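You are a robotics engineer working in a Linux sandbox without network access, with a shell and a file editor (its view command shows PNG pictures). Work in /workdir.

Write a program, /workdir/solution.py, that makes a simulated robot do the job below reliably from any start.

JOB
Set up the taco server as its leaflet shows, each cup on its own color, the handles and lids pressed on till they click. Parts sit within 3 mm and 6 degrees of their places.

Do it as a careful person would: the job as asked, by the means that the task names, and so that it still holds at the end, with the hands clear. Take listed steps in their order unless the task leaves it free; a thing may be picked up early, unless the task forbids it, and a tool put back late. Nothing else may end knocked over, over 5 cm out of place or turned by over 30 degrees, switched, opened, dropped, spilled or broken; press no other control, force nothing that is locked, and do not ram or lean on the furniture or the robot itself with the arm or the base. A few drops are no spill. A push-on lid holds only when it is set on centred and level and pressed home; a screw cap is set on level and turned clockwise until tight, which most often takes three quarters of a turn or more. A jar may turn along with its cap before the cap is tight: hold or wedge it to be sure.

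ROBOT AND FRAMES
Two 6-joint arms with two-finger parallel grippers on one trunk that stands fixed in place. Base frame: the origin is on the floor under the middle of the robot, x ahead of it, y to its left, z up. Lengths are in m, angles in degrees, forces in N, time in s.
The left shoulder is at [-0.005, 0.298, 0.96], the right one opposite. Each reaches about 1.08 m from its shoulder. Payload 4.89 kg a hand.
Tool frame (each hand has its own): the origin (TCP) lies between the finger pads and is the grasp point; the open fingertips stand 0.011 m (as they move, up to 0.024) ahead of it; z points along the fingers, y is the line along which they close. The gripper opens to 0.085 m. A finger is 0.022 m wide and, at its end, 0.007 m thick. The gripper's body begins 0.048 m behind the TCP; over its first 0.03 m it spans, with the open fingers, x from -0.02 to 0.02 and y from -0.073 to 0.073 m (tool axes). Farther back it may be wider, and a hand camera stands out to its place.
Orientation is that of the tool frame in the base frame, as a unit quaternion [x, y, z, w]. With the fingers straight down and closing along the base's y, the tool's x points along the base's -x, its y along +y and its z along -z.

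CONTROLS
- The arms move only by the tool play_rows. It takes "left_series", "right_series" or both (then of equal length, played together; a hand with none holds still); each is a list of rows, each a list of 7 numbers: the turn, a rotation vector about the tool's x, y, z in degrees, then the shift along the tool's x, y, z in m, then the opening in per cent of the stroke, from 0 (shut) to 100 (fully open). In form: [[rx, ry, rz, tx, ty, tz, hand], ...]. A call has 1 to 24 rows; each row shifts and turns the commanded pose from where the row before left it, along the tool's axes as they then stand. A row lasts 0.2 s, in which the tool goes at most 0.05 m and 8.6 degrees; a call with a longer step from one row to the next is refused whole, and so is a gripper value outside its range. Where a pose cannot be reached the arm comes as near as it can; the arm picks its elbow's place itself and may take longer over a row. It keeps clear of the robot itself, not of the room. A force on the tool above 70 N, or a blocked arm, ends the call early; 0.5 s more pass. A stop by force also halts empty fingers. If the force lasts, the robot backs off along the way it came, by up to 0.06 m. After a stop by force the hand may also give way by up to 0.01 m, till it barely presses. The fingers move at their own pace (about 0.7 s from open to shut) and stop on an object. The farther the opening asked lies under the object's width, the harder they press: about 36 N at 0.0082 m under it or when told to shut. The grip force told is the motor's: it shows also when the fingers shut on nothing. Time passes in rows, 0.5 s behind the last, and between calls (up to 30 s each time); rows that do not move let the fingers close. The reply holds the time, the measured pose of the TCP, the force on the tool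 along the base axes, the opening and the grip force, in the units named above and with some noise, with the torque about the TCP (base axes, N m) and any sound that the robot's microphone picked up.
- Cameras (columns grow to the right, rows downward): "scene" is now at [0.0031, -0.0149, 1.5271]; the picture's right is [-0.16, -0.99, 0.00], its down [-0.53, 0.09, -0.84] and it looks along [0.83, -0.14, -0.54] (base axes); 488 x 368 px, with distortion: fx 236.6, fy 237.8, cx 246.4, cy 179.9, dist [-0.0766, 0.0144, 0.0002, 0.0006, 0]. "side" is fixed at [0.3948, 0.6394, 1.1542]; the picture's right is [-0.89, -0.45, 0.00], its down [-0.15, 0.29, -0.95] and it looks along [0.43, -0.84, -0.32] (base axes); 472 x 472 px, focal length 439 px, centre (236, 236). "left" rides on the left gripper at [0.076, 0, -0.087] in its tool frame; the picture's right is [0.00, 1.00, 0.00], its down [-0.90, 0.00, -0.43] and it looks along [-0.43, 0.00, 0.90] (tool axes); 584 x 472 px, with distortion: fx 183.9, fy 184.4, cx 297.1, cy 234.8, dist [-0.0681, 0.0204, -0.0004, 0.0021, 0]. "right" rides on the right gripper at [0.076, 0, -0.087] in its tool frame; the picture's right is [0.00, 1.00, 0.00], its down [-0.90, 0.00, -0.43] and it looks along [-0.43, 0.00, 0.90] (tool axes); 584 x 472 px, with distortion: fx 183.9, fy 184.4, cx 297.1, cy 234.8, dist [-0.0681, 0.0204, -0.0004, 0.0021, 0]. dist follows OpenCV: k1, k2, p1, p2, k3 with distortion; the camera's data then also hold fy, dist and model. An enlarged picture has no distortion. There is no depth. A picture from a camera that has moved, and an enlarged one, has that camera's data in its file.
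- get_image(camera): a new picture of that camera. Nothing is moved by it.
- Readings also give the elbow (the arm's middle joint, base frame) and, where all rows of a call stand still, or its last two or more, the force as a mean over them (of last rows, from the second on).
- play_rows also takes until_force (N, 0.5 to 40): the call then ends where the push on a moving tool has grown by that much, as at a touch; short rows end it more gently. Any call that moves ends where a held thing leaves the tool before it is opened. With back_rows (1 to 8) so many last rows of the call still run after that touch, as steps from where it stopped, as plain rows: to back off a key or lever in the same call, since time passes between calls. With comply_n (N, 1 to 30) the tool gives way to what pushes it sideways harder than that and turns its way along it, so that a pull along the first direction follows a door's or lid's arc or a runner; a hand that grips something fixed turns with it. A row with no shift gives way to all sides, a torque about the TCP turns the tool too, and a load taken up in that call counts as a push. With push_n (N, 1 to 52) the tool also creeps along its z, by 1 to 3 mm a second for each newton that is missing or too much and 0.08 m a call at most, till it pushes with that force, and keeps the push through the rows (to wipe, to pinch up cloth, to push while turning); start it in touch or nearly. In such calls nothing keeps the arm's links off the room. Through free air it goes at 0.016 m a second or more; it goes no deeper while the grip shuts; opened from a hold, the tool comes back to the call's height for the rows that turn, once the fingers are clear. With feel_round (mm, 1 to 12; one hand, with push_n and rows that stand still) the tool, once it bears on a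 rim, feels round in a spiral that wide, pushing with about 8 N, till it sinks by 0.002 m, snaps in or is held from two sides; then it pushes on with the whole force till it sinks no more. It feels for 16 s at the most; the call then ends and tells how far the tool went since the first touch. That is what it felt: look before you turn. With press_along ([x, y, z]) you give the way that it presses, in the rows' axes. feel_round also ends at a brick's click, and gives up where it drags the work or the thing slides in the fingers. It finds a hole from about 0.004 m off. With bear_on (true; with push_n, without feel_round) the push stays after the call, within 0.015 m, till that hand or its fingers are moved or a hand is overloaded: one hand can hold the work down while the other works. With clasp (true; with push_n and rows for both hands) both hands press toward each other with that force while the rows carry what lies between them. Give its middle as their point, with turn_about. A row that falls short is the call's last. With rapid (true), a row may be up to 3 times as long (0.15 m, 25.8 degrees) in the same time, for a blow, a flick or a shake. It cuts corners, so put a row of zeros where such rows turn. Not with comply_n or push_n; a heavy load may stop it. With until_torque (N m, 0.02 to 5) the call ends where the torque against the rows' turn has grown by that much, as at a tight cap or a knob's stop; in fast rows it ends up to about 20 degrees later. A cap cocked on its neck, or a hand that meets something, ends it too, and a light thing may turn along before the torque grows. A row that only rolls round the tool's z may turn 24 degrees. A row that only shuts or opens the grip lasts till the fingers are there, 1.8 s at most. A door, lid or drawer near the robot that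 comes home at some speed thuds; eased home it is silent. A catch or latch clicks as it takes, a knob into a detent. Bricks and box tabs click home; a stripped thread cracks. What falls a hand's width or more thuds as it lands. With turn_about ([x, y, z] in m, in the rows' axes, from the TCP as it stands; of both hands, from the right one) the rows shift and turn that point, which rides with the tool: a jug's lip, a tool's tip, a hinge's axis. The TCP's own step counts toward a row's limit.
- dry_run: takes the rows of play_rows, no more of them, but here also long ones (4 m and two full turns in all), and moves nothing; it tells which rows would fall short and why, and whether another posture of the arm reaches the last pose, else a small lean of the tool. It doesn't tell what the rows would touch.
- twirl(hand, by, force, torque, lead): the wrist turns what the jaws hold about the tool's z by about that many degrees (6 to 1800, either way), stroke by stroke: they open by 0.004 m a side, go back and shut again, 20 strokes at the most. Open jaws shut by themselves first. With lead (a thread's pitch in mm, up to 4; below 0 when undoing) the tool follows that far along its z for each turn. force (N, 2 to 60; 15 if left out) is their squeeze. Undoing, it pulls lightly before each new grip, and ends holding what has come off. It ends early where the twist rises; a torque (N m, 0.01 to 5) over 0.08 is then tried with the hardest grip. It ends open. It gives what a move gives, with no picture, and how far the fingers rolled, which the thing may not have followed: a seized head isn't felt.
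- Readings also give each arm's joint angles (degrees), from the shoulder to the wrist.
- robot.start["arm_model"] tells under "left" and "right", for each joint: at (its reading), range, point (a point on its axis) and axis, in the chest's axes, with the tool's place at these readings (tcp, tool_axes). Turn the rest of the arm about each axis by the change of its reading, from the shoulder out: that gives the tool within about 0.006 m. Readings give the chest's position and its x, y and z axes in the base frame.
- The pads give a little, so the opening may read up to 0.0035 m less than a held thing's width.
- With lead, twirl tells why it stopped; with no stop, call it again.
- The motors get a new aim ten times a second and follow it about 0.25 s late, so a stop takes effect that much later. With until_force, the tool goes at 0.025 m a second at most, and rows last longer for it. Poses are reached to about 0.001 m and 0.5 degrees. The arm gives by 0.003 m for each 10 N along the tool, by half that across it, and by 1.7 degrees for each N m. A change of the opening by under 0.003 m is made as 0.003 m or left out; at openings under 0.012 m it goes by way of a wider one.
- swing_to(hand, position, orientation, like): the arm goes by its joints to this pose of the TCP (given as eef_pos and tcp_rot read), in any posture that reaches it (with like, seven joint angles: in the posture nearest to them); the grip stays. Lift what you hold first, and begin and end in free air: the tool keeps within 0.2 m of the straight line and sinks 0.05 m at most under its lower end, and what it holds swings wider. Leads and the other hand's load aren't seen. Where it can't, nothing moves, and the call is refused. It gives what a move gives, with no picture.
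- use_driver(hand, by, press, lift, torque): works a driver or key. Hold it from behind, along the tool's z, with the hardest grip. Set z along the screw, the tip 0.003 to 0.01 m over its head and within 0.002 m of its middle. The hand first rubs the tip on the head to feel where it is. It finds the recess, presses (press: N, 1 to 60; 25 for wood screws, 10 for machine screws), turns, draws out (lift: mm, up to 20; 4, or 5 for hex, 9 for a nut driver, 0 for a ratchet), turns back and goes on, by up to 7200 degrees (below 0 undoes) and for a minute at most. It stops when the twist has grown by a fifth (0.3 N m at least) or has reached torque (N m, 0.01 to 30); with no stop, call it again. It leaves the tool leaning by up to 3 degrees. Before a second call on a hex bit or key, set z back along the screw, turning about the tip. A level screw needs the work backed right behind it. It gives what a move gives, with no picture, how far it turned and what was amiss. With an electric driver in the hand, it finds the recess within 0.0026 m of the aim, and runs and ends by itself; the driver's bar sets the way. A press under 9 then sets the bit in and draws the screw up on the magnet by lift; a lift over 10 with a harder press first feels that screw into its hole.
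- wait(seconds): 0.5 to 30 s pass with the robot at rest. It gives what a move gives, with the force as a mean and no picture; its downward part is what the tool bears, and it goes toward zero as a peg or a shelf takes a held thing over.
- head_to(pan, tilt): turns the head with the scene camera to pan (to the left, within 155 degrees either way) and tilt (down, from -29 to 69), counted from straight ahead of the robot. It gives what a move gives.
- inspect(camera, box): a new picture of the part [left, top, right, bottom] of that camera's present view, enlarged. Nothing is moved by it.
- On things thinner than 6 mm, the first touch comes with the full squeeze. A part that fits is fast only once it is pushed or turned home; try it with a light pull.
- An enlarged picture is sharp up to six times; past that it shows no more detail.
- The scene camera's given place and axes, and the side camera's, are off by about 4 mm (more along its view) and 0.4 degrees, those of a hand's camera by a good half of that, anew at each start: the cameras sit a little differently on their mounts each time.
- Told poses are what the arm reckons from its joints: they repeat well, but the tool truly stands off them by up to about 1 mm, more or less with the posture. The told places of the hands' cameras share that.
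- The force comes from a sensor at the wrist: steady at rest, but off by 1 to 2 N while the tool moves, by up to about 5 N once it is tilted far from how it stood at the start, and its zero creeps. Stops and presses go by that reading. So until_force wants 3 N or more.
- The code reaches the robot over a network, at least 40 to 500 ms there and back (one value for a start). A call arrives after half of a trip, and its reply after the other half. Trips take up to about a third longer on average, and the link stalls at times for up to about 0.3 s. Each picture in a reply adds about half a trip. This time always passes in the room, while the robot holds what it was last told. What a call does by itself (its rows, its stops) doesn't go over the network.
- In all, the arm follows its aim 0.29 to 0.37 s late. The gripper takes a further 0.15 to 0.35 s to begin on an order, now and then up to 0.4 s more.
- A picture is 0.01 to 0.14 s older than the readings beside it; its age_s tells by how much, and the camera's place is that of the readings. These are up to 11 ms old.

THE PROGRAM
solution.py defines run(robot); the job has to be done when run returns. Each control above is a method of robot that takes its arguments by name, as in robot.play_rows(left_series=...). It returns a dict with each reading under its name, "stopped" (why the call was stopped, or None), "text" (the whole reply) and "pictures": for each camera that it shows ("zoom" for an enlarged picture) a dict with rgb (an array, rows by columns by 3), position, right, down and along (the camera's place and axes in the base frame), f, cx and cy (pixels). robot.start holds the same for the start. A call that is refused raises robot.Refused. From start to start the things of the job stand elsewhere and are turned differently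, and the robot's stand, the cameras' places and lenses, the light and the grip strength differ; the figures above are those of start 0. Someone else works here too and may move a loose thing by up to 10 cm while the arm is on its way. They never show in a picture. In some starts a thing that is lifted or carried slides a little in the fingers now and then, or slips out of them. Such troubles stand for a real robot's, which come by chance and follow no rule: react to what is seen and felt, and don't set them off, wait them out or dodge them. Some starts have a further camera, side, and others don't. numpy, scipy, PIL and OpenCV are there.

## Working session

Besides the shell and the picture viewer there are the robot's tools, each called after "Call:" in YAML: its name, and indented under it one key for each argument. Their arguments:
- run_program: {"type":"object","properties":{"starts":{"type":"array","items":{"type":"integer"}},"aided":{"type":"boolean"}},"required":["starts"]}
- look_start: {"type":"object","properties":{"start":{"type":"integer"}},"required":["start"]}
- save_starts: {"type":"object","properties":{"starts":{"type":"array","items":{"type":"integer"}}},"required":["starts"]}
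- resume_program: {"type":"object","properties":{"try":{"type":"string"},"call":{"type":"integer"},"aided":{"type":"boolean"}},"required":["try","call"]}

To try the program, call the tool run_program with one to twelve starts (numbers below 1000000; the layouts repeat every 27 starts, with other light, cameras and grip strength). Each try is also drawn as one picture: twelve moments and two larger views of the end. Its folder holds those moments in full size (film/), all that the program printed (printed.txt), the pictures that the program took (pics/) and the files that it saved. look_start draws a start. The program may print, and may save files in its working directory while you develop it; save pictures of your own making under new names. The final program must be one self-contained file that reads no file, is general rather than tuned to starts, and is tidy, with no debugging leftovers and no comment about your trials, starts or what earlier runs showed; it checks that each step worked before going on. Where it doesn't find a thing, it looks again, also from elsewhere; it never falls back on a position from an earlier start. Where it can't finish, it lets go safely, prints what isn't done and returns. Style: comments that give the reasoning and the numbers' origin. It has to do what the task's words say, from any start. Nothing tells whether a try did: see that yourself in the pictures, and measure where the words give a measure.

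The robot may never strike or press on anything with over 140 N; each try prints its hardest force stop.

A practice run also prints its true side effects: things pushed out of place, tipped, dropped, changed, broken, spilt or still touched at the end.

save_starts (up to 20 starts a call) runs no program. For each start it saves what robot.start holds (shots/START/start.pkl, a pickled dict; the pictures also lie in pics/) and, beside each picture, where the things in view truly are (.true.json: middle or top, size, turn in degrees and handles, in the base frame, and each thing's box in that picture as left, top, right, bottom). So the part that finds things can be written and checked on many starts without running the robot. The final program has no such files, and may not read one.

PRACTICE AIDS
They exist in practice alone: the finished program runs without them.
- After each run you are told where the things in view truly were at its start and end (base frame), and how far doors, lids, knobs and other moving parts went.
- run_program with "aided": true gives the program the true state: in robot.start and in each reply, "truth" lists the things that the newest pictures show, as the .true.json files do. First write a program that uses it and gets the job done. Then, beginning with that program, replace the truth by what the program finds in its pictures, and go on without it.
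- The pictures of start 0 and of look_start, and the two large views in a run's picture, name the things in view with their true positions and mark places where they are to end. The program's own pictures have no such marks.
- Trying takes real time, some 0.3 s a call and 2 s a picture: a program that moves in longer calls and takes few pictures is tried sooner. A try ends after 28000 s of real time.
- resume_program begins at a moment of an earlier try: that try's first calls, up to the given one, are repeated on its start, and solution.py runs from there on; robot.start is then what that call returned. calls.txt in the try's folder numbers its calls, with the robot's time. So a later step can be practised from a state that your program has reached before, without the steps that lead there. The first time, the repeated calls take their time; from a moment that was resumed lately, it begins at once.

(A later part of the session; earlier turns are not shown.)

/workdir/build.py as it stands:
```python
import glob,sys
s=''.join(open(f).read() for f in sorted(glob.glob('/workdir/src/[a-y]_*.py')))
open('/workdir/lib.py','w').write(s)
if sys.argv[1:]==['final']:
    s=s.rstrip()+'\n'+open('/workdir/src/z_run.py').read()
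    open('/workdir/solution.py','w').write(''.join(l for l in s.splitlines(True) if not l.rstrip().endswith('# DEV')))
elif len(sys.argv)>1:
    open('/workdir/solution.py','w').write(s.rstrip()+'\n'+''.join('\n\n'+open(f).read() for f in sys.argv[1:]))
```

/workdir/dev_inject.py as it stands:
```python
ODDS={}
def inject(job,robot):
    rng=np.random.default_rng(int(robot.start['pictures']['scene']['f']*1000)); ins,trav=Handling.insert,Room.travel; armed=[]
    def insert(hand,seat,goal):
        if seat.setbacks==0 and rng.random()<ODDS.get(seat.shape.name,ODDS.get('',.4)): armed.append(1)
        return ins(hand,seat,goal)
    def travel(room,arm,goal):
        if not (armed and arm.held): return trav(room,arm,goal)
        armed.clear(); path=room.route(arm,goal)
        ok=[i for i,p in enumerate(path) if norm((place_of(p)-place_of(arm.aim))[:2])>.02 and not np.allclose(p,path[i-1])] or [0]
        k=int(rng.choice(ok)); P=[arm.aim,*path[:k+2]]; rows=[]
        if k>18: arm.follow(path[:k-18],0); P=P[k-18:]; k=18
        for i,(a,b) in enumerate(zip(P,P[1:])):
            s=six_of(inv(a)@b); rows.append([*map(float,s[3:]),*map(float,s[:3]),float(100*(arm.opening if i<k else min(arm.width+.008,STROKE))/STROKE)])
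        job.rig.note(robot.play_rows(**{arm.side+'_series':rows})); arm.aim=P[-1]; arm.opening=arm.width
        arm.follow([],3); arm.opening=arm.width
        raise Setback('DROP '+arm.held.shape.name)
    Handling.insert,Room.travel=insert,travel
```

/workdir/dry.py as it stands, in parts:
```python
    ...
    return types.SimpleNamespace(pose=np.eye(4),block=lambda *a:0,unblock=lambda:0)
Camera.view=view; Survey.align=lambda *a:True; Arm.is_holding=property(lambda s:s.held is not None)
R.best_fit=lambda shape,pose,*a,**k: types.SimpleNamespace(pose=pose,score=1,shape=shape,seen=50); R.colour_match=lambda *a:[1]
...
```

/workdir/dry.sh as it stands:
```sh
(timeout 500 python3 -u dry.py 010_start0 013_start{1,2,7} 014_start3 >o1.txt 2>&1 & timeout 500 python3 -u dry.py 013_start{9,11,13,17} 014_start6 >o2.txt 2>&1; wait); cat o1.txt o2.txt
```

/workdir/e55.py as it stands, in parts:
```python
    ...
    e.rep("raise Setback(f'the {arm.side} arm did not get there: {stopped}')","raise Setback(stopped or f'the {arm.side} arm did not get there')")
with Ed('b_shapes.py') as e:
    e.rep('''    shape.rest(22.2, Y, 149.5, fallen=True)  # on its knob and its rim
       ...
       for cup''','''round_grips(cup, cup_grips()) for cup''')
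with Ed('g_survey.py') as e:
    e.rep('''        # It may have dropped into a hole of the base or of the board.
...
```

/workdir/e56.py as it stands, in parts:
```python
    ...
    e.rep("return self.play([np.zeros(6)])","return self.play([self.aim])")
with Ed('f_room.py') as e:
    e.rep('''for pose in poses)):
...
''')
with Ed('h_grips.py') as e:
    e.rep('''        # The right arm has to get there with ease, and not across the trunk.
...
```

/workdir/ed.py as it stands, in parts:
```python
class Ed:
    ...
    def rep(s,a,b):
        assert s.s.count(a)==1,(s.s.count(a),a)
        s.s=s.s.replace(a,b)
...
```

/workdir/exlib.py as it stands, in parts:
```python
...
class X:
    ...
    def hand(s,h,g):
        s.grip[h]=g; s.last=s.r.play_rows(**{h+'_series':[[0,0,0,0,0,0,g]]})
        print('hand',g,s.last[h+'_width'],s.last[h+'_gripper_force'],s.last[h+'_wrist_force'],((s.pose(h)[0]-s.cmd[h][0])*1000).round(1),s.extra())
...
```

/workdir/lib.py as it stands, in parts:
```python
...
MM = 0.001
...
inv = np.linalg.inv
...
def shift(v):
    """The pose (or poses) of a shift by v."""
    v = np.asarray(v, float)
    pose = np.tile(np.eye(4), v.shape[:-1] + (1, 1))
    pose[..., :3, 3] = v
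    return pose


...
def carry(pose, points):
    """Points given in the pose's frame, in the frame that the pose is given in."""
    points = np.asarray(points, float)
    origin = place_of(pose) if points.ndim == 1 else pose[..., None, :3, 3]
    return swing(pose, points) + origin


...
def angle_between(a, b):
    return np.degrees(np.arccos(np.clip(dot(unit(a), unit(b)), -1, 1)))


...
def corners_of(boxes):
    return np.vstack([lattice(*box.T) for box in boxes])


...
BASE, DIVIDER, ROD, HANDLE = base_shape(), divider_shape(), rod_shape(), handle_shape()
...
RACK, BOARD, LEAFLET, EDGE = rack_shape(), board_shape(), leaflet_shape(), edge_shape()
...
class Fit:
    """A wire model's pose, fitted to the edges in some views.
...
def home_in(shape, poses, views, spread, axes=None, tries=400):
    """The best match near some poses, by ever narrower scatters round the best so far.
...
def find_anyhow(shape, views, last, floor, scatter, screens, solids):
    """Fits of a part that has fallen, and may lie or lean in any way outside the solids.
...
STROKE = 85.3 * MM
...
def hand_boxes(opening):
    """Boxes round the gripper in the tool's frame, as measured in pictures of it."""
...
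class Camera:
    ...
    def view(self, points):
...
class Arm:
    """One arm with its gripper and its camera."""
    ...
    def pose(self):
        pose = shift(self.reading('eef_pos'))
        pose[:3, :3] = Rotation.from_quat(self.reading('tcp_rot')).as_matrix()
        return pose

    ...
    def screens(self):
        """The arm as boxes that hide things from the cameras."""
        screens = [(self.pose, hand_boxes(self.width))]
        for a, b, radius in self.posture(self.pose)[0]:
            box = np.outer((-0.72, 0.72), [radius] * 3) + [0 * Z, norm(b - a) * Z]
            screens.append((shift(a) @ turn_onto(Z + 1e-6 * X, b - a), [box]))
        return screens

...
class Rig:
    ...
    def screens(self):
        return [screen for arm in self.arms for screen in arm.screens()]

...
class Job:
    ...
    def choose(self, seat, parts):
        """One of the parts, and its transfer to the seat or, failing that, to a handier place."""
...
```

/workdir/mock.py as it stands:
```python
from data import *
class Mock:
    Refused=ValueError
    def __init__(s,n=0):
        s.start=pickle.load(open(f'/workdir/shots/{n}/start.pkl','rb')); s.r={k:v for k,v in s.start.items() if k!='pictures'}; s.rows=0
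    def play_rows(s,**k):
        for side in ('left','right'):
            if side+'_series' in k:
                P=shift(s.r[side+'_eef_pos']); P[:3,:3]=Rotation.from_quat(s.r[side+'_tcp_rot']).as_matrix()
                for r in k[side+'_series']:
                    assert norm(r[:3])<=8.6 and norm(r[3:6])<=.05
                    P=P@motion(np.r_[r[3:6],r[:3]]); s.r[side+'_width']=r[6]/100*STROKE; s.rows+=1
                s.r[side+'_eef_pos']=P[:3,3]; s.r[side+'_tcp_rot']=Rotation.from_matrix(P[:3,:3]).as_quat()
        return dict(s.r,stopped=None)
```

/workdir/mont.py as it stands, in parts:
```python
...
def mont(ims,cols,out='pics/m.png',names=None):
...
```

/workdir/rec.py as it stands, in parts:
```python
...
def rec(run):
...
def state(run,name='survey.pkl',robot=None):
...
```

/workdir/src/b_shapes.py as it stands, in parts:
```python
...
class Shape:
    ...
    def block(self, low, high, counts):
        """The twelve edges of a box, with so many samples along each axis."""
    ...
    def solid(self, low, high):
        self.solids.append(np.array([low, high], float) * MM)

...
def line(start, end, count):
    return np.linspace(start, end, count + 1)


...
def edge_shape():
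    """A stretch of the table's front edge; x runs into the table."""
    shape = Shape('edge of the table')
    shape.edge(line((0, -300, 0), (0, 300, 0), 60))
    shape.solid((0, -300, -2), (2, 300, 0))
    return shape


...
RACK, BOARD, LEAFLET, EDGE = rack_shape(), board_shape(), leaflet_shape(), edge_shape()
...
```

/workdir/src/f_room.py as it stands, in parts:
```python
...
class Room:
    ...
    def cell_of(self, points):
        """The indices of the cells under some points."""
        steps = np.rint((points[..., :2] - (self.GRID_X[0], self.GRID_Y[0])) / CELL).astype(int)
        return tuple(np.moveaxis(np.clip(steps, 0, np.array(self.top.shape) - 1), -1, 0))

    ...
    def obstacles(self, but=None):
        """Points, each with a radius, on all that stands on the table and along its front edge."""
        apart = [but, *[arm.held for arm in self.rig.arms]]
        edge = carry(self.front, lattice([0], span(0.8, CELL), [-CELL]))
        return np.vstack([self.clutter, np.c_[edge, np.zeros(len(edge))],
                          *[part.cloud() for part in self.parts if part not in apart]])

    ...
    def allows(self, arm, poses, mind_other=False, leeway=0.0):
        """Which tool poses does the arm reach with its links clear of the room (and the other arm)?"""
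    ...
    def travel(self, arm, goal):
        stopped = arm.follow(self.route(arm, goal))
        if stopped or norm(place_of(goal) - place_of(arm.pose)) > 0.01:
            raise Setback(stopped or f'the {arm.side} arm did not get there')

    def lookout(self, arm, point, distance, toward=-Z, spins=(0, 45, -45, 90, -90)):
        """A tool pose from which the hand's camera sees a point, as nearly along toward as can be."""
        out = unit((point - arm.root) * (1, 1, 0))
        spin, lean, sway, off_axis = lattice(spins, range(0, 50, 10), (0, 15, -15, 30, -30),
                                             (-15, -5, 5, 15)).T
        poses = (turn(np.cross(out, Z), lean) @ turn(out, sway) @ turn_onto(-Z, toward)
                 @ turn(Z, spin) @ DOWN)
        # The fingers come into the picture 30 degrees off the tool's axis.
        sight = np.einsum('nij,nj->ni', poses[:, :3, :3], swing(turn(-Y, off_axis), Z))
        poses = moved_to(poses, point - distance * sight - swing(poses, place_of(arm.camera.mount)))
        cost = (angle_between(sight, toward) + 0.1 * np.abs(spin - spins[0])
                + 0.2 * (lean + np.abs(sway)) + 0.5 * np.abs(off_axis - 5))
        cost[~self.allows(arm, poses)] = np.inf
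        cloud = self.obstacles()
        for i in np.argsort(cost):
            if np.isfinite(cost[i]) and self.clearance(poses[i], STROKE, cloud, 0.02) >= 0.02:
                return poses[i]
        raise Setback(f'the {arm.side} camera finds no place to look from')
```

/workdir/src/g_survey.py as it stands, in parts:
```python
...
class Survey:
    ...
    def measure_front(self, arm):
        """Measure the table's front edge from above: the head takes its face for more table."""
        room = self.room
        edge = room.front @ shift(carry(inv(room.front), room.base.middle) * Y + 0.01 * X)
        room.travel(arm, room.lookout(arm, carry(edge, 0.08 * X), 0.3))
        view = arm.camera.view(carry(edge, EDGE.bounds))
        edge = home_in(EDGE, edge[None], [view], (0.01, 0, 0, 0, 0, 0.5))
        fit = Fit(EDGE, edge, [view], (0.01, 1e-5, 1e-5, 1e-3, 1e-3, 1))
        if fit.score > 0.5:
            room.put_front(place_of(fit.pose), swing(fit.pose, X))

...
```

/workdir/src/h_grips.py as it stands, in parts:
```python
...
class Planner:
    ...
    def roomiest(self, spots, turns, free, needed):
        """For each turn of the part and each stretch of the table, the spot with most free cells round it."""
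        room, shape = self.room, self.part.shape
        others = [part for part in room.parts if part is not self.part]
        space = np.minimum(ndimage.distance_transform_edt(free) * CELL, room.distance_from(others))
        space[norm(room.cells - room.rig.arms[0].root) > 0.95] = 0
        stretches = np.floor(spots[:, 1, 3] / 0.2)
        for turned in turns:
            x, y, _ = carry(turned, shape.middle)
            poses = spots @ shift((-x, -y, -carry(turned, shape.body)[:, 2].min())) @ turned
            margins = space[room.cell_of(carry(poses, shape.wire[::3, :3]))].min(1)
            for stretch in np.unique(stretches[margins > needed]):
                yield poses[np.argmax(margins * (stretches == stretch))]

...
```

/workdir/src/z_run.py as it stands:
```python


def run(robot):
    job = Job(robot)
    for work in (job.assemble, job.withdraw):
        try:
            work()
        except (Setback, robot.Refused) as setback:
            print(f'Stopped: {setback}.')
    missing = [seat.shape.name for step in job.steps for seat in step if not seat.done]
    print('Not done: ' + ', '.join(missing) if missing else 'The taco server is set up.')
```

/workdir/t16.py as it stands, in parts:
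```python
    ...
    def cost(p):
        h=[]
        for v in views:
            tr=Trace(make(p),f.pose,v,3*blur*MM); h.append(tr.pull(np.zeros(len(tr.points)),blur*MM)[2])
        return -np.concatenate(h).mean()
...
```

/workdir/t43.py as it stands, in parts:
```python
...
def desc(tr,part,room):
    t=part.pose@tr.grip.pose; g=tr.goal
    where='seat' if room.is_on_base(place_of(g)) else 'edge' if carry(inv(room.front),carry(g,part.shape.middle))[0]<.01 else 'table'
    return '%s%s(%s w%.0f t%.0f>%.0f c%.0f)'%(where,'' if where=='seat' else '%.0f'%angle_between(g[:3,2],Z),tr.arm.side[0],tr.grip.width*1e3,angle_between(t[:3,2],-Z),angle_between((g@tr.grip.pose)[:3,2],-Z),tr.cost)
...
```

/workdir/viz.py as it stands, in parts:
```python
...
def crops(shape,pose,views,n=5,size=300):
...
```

```bash
cd /workdir && cat rec.py t43.py t47.py lg.sh dev_dry.py
```

```text
import pickle,glob,sys
exec(open('/workdir/lib.py').read()); exec(open('/workdir/viz.py').read()); exec(open('/workdir/dev_log.py').read())
from mont import mont
np.set_printoptions(precision=2,suppress=True,linewidth=200)
class Lazy(dict):
    def __getitem__(s,n):
        d=dict.__getitem__(s,n); v=View(dict(d,rgb=cv2.imdecode(d['png'],1)),d['pose'],d['screens']); v.n,v.cam,v.tool,v.truth=d['n'],d['cam'],d['tool'],d['truth']; return v
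def rec(run):
    import os
    if os.path.exists(f'/workdir/runs/{run}/views.pkl'):
        f=open(f'/workdir/runs/{run}/views.pkl','rb'); V=Lazy()
        while f.peek(1): d=pickle.load(f); V[d['n']]=d
        return V,pickle.load(open(f'/workdir/runs/{run}/rec.pkl','rb'))['fits']
    D=pickle.load(open(f'/workdir/runs/{run}/rec.pkl','rb')); V={}
    for d in D['views']:
        v=View(d,d['pose'],d['screens']); v.n,v.cam,v.tool,v.truth=d['n'],d['cam'],d['tool'],d['truth']; V[v.n]=v
    return V,D['fits']
def state(run,name='survey.pkl',robot=None):
    s=undump(f'/workdir/runs/{run}/{name}',robot)
    for p in s.room.parts: p.skin=skin(p.shape)
    if not hasattr(s.room,'low'): s.room.low=s.room.top&False
    for a in s.rig.arms: a.aim=getattr(a,'aim',a.pose)
    r=s.room
    for p in r.parts: p.astray=getattr(p,'astray',False)
    if not hasattr(r,'front'):
        c=r.cells[r.top]; r.strange=r.top&False; r.roof=np.zeros(r.top.shape)
        n=-r.walls[1][1]; r.put_front(c[np.argmin(c@n)]+FRONT_FIX*n,n)
        r.front=r.front@shift(carry(inv(r.front),r.base.middle)*Y)
        r.strange=ndimage.binary_opening(r.top&~r.bare&~r.low&(r.distance_from(r.parts)>0.06),iterations=4)&(r.cells[...,1]>r.base.middle[1]+.4)
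    if hasattr(s,'survey'): s.survey.missed=getattr(s.survey,'missed',set())
    return s
FRONT_FIX=.008
def mm(six): return (six*[1e3,1e3,1e3,1,1,1]).round(1)
from rec import *
import time
def desc(tr,part,room):
    t=part.pose@tr.grip.pose; g=tr.goal
    where='seat' if room.is_on_base(place_of(g)) else 'edge' if carry(inv(room.front),carry(g,part.shape.middle))[0]<.01 else 'table'
    return '%s%s(%s w%.0f t%.0f>%.0f c%.0f)'%(where,'' if where=='seat' else '%.0f'%angle_between(g[:3,2],Z),tr.arm.side[0],tr.grip.width*1e3,angle_between(t[:3,2],-Z),angle_between((g@tr.grip.pose)[:3,2],-Z),tr.cost)
def setup(r,i):
    run='025_start'+r
    d=pickle.load(open(f'runs/{run}/drops.pkl','rb'))[i]; P=pickle.load(open(f'runs/{run}/found.pkl','rb'))[i]
    job=state(run,'job%d.pkl'%d['n']); room=job.room; sh=SHAPES[d['shape']]; job.failed_grips=[]; job.survey.mirages=[]
    room.clutter=room.clutter[room.clutter[:,3]>0]
    part=Part(sh,P); part.astray=True; room.parts.append(part)
    seat=next(s for st in job.steps for s in st if s.shape is sh and not s.part)
    return job,part,seat
if __name__=='__main__':
  for a in sys.argv[1:]:
    r,*ii=a.split('.')
    for i in map(int,ii) if ii else range(len(pickle.load(open(f'runs/025_start{r}/found.pkl','rb')))):
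        job,part,seat=setup(r,i); t=time.time(); out=['%.0f'%angle_between(part.pose[:3,2],Z)]
        for _ in range(4):
            try: _,tr=job.choose(seat,[part])
            except Lost: out.append('NONE'); break
            out.append(desc(tr,part,job.room)); part.pose=tr.goal
            if out[-1][0]=='s': break
        print(f'{r}.{i}',part.shape.name,*out,'%.0fs'%(time.time()-t),flush=True)
from rec import *
V,F=rec(sys.argv[1]); ims=[]; names=[]
for a in sys.argv[3:]:
    f=[f for f in F if f['n']<=int(a) and sys.argv[2] in f['by']][-1]
    views=[V[n] for n,_ in f['views']]
    for v,(n,p) in zip(views,f['views']): v.pose=p
    sh=SHAPES[f['shape']]; print(f['n'],f['by'],sh.name,carry(f['pose'],sh.middle).round(3).tolist(),'tilt %.0f'%angle_between(f['pose'][:3,2],Z),'%.2f'%f['score'],colour_match(sh,f['pose'][None],views))
    ims+=crops(sh,f['pose'],views[:3],3,240); names+=[a]*3
mont(ims,6,out='pics/m.png',names=names)
# lg.sh RUN from to
awk -v a=$2 -v b=$3 '/^[0-9]/{n=$1} /^==/{n=$NF+1} n>=a && n<=b' runs/$1/log.txt | sed "s/{'until_force': \([0-9]*\)}/u\1/; s/best_fit<//; s/'press_along': \[[^]]*\],\?//; s/the force on the tool changed.*/force/; s/ (right hand)//; s/; the commanded pose is now the measured one//; s/  */ /g; s/0\.\([0-9]\)/.\1/g" | cut -c1-${4:-200}
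def run(robot):
    robot=Counted(robot); job=undump('/workdir/runs/026_start14/job105.pkl',robot); room=job.room; arm=job.rig.arms[0]; out=[]
    for y,yaw,pitch,spin in lattice(np.arange(-.8,.31,.1),(-60,-45,-30,-15,0,15,30,45,60),(0,),(90,-90)):
        goal=shift((.575,y,.742))@turn(Z,yaw)@turn(Y,-90+pitch)@turn(Z,spin)@DOWN@shift(-.05*Z)
        if not room.allows(arm,goal): continue
        try: path=[arm.aim,*room.route(arm,goal)]
        except Setback as e: out.append(((y,yaw,spin),goal,'NOWAY')); continue
        keep=[path[0]]+[p for i,p in enumerate(path) if i and (np.allclose(p,path[i-1]) or i%4==0)]
        rows=[six_of(inv(a)@b) for a,b in zip(keep,keep[1:])]
        try: r=robot.dry_run(right_series=[[*map(float,s[3:]),*map(float,s[:3]),25.] for s in rows])
        except robot.Refused as e: r={'text':'REFUSED'}
        out.append(((y,yaw,spin),goal,r['text'],keep))
    pickle.dump(out,open('dry.pkl','wb'))
```

```bash
cd /workdir && sed -i 's/^Camera.view=view; /Arm.manages=lambda *a:True; Camera.view=view; /' dry.py && time bash dry.sh
```

```text
010_start0 313 117 1838 25s
013_start1 295 115 1645 13s
013_start2 304 116 1719 24s
013_start7 308 116 1808 22s
014_start3 295 115 1628 14s
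013_start9 305 116 1731 25s
013_start11 363 117 1834 38s
013_start13 307 115 1930 15s
013_start17 306 116 1752 23s
014_start6 296 115 1642 14s
real	1m54.849s
user	3m24.378s
sys	0m6.370s
```

```bash
cd /workdir && cat > e60.py <<'EOF'
from ed import Ed
with Ed('f_room.py') as e:
    e.rep("""        cost[~self.allows(arm, poses)] = np.inf
        cloud = self.obstacles()
        for i in np.argsort(cost):""","""        cost += 100 * self.strange[self.cell_of(carry(poses, corners_of(hand_boxes(STROKE))))].any(-1)
        cost[~self.allows(arm, poses)] = np.inf
        cloud = self.obstacles()
        for i in np.argsort(cost):""")
with Ed('b_shapes.py') as e:
    e.rep("""    shape.edge(line((0, -300, 0), (0, 300, 0), 60))
    shape.solid((0, -300, -2), (2, 300, 0))""","""    shape.edge(line((0, -400, 0), (0, 400, 0), 80))
    shape.solid((0, -400, -2), (2, 400, 0))""")
with Ed('g_survey.py') as e:
    e.block("        edge = room.front @ shift(carry(inv(room.front), room.base.middle)","        if fit.score > 0.5:\n            room.put_front","""        edge, views = room.front @ shift(carry(inv(room.front), -0.1 * Y) * Y + 0.01 * X), []
        for end in EDGE.bounds:
            room.travel(arm, room.lookout(arm, carry(edge, end / 2 + 0.08 * X), 0.3))
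            views.append(arm.camera.view(carry(edge, [0 * end, end])))
        edge = home_in(EDGE, edge[None], views, (0.01, 0, 0, 0, 0, 0.5))
        fit = Fit(EDGE, edge, views, (0.01, 1e-5, 1e-5, 1e-3, 1e-3, 1))
""")
with Ed('h_grips.py') as e:
    e.rep("spots[:, 1, 3] / 0.2)","spots[:, 1, 3] / 0.1)")
EOF
cat ed.py; python3 e60.py; sed -n '/def measure_front/,/def note_leaflets/p' src/g_survey.py; python3 build.py; cat t50.py; cat dev_drop.py; grep -h '!!' runs/02[2-4]_*/log.txt | cut -c1-150
```

```text
class Ed:
    def __init__(s,p): import os; s.p=p if os.path.exists(p) else '/workdir/src/'+p; s.s=open(s.p).read()
    def __enter__(s): return s
    def __exit__(s,t,*a):
        if t is None: open(s.p,'w').write(s.s)
    def rep(s,a,b):
        assert s.s.count(a)==1,(s.s.count(a),a)
        s.s=s.s.replace(a,b)
    def block(s,start,end,new):
        assert s.s.count(start)==1,(s.s.count(start),start)
        a=s.s.index(start); b=s.s.index(end,a+1) if end else len(s.s); s.s=s.s[:a]+new+s.s[b:]
    def measure_front(self, arm):
        """Measure the table's front edge from above: the head takes its face for more table."""
        room = self.room
        edge, views = room.front @ shift(carry(inv(room.front), -0.1 * Y) * Y + 0.01 * X), []
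        for end in EDGE.bounds:
            room.travel(arm, room.lookout(arm, carry(edge, end / 2 + 0.08 * X), 0.3))
            views.append(arm.camera.view(carry(edge, [0 * end, end])))
        edge = home_in(EDGE, edge[None], views, (0.01, 0, 0, 0, 0, 0.5))
        fit = Fit(EDGE, edge, views, (0.01, 1e-5, 1e-5, 1e-3, 1e-3, 1))
        if fit.score > 0.5:
            room.put_front(place_of(fit.pose), swing(fit.pose, X))

    def note_leaflets(self, view):
from t45 import *
import glob,re
Arm.manages=lambda *a:True
def first(run,shape):
    for f in sorted(glob.glob(f'runs/{run}/job*.pkl'),key=lambda f:int(re.findall(r'job(\d+)',f)[0])):
        job=state(run,f.split('/')[-1]); seat=next((s for st in job.steps for s in st if not s.part),None)
        if seat and seat.shape is shape: yield job,seat
for run in sys.argv[1:]:
    for shape in (DIVIDER,SHELL):
        L=list(first(run,shape))
        for job,seat in L[:1]+L[-1:]:
            room=job.room; part=[p for p in room.parts if p.shape is shape and not p.seated][0]; part.astray=True
            for a in job.rig.arms: a.held=None
            part.pose=room.base.pose@shift((.09,0,0) if shape is DIVIDER else (-.03,0,.056))@shape.tumbles[0]
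            print(run,shape.name,round(seat.pose[0,3]*1e3),*plan(job,seat,[part]),flush=True)
import traceback
NAMES={'divider':'rack divider','tie rod':'tie rod','handle':'carrying handle','white cup':'sour cream cup','red cup':'salsa cup','green cup':'guacamole cup','lid':'lid','spoon':'dip spoon','shell':'taco shell'}
class Dropped(Exception): pass
def run(robot):
    robot=Counted(robot); record(robot)
    seed=int(robot.start['pictures']['scene']['f']*1000); rng=np.random.default_rng(seed)
    job=Job(robot); room=job.room; sv=job.survey; DROPS=[]
    sv.begin(); sv.take_stock(); del VIEWS[:]
    base_y=room.base.middle[1]
    plan=PLANS[min(PLANS,key=lambda y:abs(y-base_y))]
    ins=Handling.insert; view0=Camera.view
    def drop(hand,seat,goal):
        arm=hand.arm; base=room.base
        tool=shift(swing(base.pose,seat.outward)*(seat.depth-seat.short+.012))@goal@inv(arm.hold)
        path=room.route(arm,tool); k=int(rng.integers(1,min(len(path),22)))
        P=[arm.aim,*path[:k+2]]; rows=[]
        for i,(a,b) in enumerate(zip(P,P[1:])):
            s=six_of(inv(a)@b); rows.append([*map(float,s[3:]),*map(float,s[:3]),float(100*(arm.opening if i<k else arm.width+.008)/STROKE)])
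        job.rig.note(robot.play_rows(**{arm.side+'_series':rows})); arm.aim=arm.pose; arm.opening=arm.width
        hand.part.pose=P[k+1]@arm.hold; arm.held=None; raise Dropped
    seats=[s for st in job.steps for s in st]
    for seat,what in zip(seats,plan):
        print('==',seat.shape.name,robot.n,file=robot.log); n0=len(VIEWS)
        try:
            if what=='-': continue
            Handling.insert=drop if what=='d' else ins
            job.bring(seat); job.finish(seat); del VIEWS[n0:]
        except Dropped:
            del VIEWS[n0:]
            part=job.hand.part; room.parts.remove(part); arm=job.handle(part).arm
            p=np.r_[part.middle[:2],room.height+.02]
            room.clutter=np.vstack([room.clutter,np.c_[p+lattice(span(.02,.01),span(.02,.01),[-.01]),np.zeros(25)]])
            for lean in ((0,0),(30,0),(0,30),(-30,0),(0,-30)):
                try:
                    room.travel(arm,room.lookout(arm,p,.25,swing(turn(np.r_[lean,0]),-Z)))
                    arm.camera.view(p+lattice((-.14,.14),(-.14,.14),[0]))
                except Setback as e: print('look',e)
            job.rig.head.view(p+lattice((-.14,.14),(-.14,.14),[0,.04]))
            DROPS.append(dict(shape=part.shape.name,pose=part.pose,views=[v['n'] for v in VIEWS[n0:]],n=robot.n)); dump(job,'job%d.pkl'%robot.n)
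        except Setback as e:
            print(robot.n,str(e)[:60]); del VIEWS[n0:]
            try: job.free_hand()
            except Setback: pass
            if job.hand and job.hand.part in room.parts and not job.hand.part.seated: room.parts.remove(job.hand.part)
        except Exception: print(traceback.format_exc()[-500:])
    del FITS[:]; keep(); pickle.dump(DROPS,open('drops.pkl','wb'))
PLANS={-.266:'dddddddddd'+'d'*9, -.378:'ididddd'+'iii'+'ddd'*3, -.322:'iiiiddd'+'idd'+'ddd'*3, -.339:'iiiiidd'+'iii'+'iii'+'ddd'*2, -.368:'iiddd'+'ii'+'iid'+'idd'+'ddd'*2}
!! Trying again: the base is not where it was.
!! Trying again: the base is not where it was.
!! Trying again: the jaws missed the tie rod.
!! Trying again: the jaws missed the tie rod.
!! Trying again: the jaws missed the tie rod.
!! Trying again: the jaws missed the tie rod.
!! Trying again: the jaws missed the tie rod.
!! Trying again: the jaws missed the tie rod.
!! Stopped: the tie rod could not be put in
!! ['tie rod']
!! Trying again: the right arm did not get there: stopped in row 10 (right hand): the held thing left the tool; the commanded pose is now the measured
!! review flags white cup
!! review flags red cup
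!! Trying again: the red cup does not sit right.
!! Trying again: the red cup does not sit right.
!! Trying again: the red cup does not sit right.
!! Trying again: the red cup does not sit right.
!! Trying again: the red cup does not sit right.
!! Trying again: the red cup does not sit right.
!! Trying again: the red cup does not sit right.
!! Trying again: the red cup does not sit right.
!! Stopped: the red cup could not be put in
!! ['red cup']
!! Stopped: the right arm finds no clear way
!! Stopped: the right arm finds no clear way
!! ['white cup']
!! review flags white cup
!! review flags red cup
!! Trying again: the red cup does not sit right.
!! Trying again: the red cup does not sit right.
!! Trying again: the red cup does not sit right.
!! Trying again: the red cup does not sit right.
!! Trying again: the red cup does not sit right.
!! Trying again: the red cup does not sit right.
!! Trying again: the red cup does not sit right.
!! Trying again: the red cup does not sit right.
!! Stopped: the red cup could not be put in
!! ['red cup']
!! Trying again: the right arm did not get there: stopped in row 5 (right hand): the held thing left the tool; the commanded pose is now the measured 
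!! review flags white cup
!! Trying again: the white cup does not sit right.
!! Trying again: the white cup does not sit right.
!! Trying again: the white cup does not sit right.
!! Trying again: the white cup does not sit right.
!! Trying again: the white cup does not sit right.
!! Trying again: the white cup does not sit right.
!! Trying again: the white cup does not sit right.
!! Trying again: the white cup does not sit right.
!! Stopped: the white cup could not be put in
!! ['white cup']
!! Trying again: the right arm did not get there: stopped in row 14 (right hand): the held thing left the tool; the commanded pose is now the measured
!! Trying again: no divider is in sight and in reach.
!! Trying again: the divider is not where it was.
!! Trying again: no divider is in sight and in reach.
!! Trying again: the divider does not go into its place.
!! Trying again: the divider does not go into its place.
!! Trying again: the divider does not go into its place.
!! Trying again: the divider does not go into its place.
!! Stopped: the divider could not be put in
!! ['divider']
!! Trying again: the spoon did not come along.
!! Trying again: the jaws missed the shell.
!! Trying again: the shell is not where it was.
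!! Trying again: the shell is not where it was.
!! Trying again: the shell is not where it was.
!! Trying again: the shell is not where it was.
!! Trying again: the shell is not where it was.
!! Trying again: the shell is not where it was.
!! Trying again: the jaws missed the shell.
!! Stopped: the shell could not be put in
!! ['shell']
!! Trying again: the right arm did not get there: stopped in row 6 (right hand): the held thing left the tool; the commanded pose is now the measured 
!! Trying again: the fingers met something on their way to the shell.
!! Trying again: the jaws missed the shell.
!! ALL DONE
!! Trying again: the divider does not go into its place.
!! Trying again: the divider did not come along.
!! Trying again: no divider is in sight and in reach.
!! Trying again: no shell is in sight and in reach.
!! Trying again: no shell is in sight and in reach.
!! Trying again: no shell is in sight and in reach.
!! Trying again: no shell is in sight and in reach.
!! Trying again: no shell is in sight and in reach.
!! Trying again: no shell is in sight and in reach.
!! Trying again: no shell is in sight and in reach.
!! Trying again: no shell is in sight and in reach.
!! Stopped: the shell could not be put in
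!! ['shell']
!! Trying again: the right arm did not get there: stopped in row 5 (right hand): the held thing left the tool; the commanded pose is now the measured 
!! ALL DONE
```

```bash
cd /workdir && grep -n '^==\|^!!\|^>>' runs/026_start65/log.txt | cut -c1-140 | sed -n 18,50p; ls runs/026_start65 | tr '\n' ' '
```

```text
379:>> tie rod tilt 0 at [ 0.909 -0.39   0.767] seat(r w6 t36>36 c45) 0s
434:== handle 180
435:>> handle tilt 0 at [ 0.948 -0.375  0.772] seat(r w10 t0>0 c3) 0s
467:== handle 202
468:>> handle tilt 94 at [ 0.976 -0.233  0.747] table(r w10 t15>15 c61) 12s
481:>> handle tilt 94 at [ 0.66  -0.76   0.748] seat(r w74 t51>43 c89) 0s
530:== white cup 236
531:>> white cup tilt 0 at [ 1.069 -0.669  0.76 ] seat(r w54 t33>33 c54) 1s
541:!! Trying again: DROP white cup.
577:== white cup 268
586:== red cup 271
587:>> red cup tilt 0 at [ 0.96  -0.593  0.76 ] seat(r w54 t11>11 c4) 0s
597:!! Trying again: DROP red cup.
636:== red cup 303
638:>> red cup tilt 22 at [ 0.771 -0.445  0.777] seat(r w54 t22>0 c3) 1s
663:== green cup 318
664:>> green cup tilt 0 at [ 0.787 -0.593  0.759] seat(r w54 t0>0 c1) 0s
674:!! Trying again: DROP green cup.
717:== green cup 351
719:>> green cup tilt 0 at [ 0.801 -0.565  0.759] seat(r w54 t0>0 c1) 0s
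772:== lid 369
773:>> lid tilt 0 at [ 0.893 -0.757  0.751] seat(r w18 t11>11 c4) 2s
783:!! Trying again: DROP lid.
830:!! Trying again: the fallen lid is not in sight.
925:== lid 464
926:>> lid tilt 0 at [ 0.668 -0.618  0.751] seat(r w18 t0>0 c0) 1s
956:== lid 484
957:>> lid tilt 0 at [ 0.776 -0.689  0.751] seat(r w18 t0>0 c0) 1s
967:!! Trying again: DROP lid.
1038:== lid 555
1040:>> lid tilt 0 at [ 0.774 -0.666  0.751] table(r w59 t0>0 c111) 9s
1067:>> lid tilt 0 at [ 0.86  -0.6    0.751] seat(r w18 t0>0 c0) 0s
1136:!! Trying again: the lid does not go into its place.
calls.txt film film.png job100.pkl job1009.pkl job1049.pkl job1078.pkl job108.pkl job1118.pkl job1146.pkl job1186.pkl job1215.pkl job1237.pkl job1238.pkl job135.pkl job137.pkl job155.pkl job180.pkl job202.pkl job213.pkl job236.pkl job244.pkl job271.pkl job279.pkl job303.pkl job318.pkl job326.pkl job351.pkl job369.pkl job377.pkl job434.pkl job44.pkl job46.pkl job464.pkl job484.pkl job492.pkl job555.pkl job585.pkl job61.pkl job628.pkl job63.pkl job656.pkl job699.pkl job71.pkl job727.pkl job767.pkl job795.pkl job838.pkl job866.pkl job909.pkl job937.pkl job98.pkl job980.pkl log.txt pics printed.txt rec.pkl solution.py views.pkl 
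```

```bash
cd /workdir && cat > t52.py <<'EOF'
from t43 import *
Arm.manages=lambda *a:True
run='026_start65'; V,F=rec(run)
for n in (377,492):
    job=state(run,'job%d.pkl'%n); room=job.room; part=job.hand.part; arm=job.hand.arm
    part.pose=arm.pose@arm.hold; arm.held=None; part.astray=True
    ns=[k for k in V if k>n][:6]; print(ns)
    views=[V[k] for k in ns]
    print([(t['name'],np.round(t.get('middle'),3)) for t in views[-1].truth if t['name'].startswith('lid')] if views[-1].truth else None)
    room.parts.remove(part); shape=part.shape
    for v in views: v.block(room.screens())
    fellow = [shape.bounds + [[-4 * MM], [4 * MM]]]
    solids = [(o.pose, fellow if o.shape is shape else o.shape.solids) for o in room.parts if o.shape not in (BASE, BOARD)]
    t=time.time(); fits=find_anyhow(shape,views,part.pose,room.height,.03,room.screens(),solids)
    fits.sort(key=lambda f:-f.score)
    for f in fits[:4]: print(carry(f.pose,shape.middle).round(3).tolist(),'%.0f %.2f'%(angle_between(f.pose[:3,2],Z),f.score))
    print(time.time()-t)
    mont(crops(shape,fits[0].pose,views,6,240),6,out='pics/m%d.png'%n)
    part.pose=fits[0].pose; room.parts.append(part)
    seat=next(s for st in job.steps for s in st if s.shape is shape and not s.part); out=[]
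    for _ in range(4):
        try: _,tr=job.choose(seat,[part])
        except Lost: out.append('NONE'); break
        out.append(desc(tr,part,job.room)); part.pose=tr.goal
        if out[-1][0]=='s': break
    print(out,time.time()-t)
EOF
python3 t52.py && python3 -c "
import cv2,numpy as np
cv2.imwrite('pics/m.png',np.vstack([cv2.imread('pics/m377.png'),cv2.imread('pics/m492.png')]))"
```

```text
[382, 384, 386, 388, 390, 391]
[]
[0.779, -0.637, 0.752] 179 0.56
[0.779, -0.637, 0.752] 179 0.56
[0.779, -0.637, 0.753] 176 0.51
[0.779, -0.636, 0.754] 174 0.50
7.0484230518341064
['table60(r w60 t45>76 c89)', 'seat(r w18 t42>22 c24)'] 100.83564782142639
[497, 499, 502, 504, 506, 507]
[]
[0.762, -0.457, 0.793] 171 0.62
[0.762, -0.457, 0.793] 171 0.62
[0.762, -0.457, 0.793] 171 0.62
[0.762, -0.457, 0.793] 170 0.62
7.434997081756592
['table60(r w60 t46>67 c111)', 'seat(r w18 t38>55 c88)'] 109.34987378120422
```

View /workdir/pics/m.png

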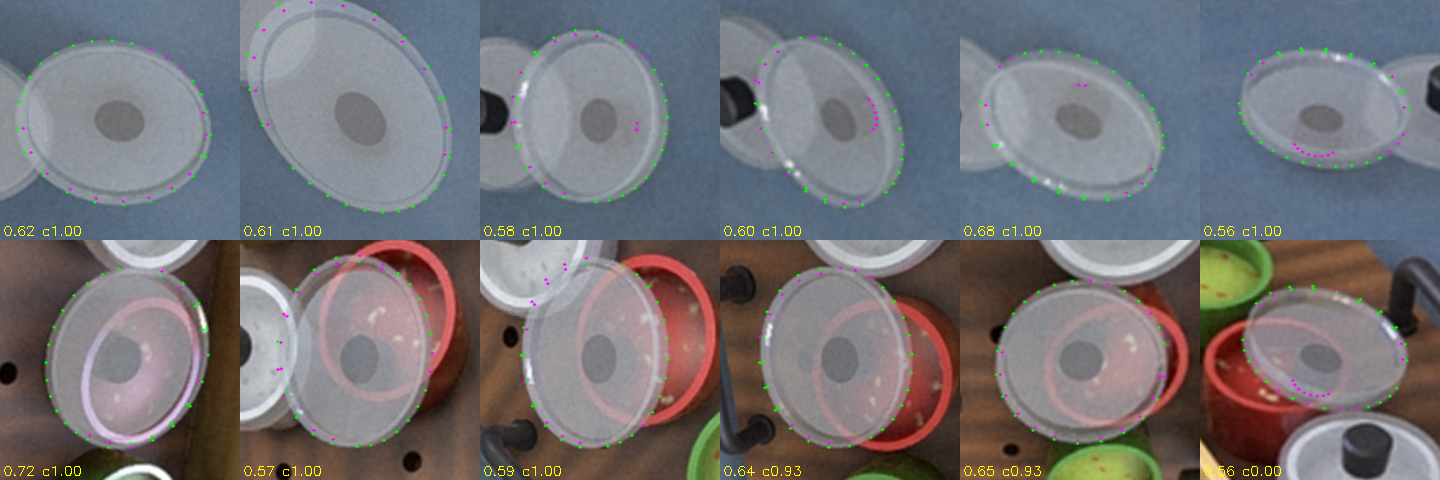

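```bash
cd /workdir && sed -i "s/^ODDS=.*/ODDS={'':0,'lid':.4,'spoon':.7,'shell':.7}; Job.PATIENCE=5/" dev_inject.py && python3 build.py dev_log.py dev_inject.py dev_job.py
```

```text
(no output)
```

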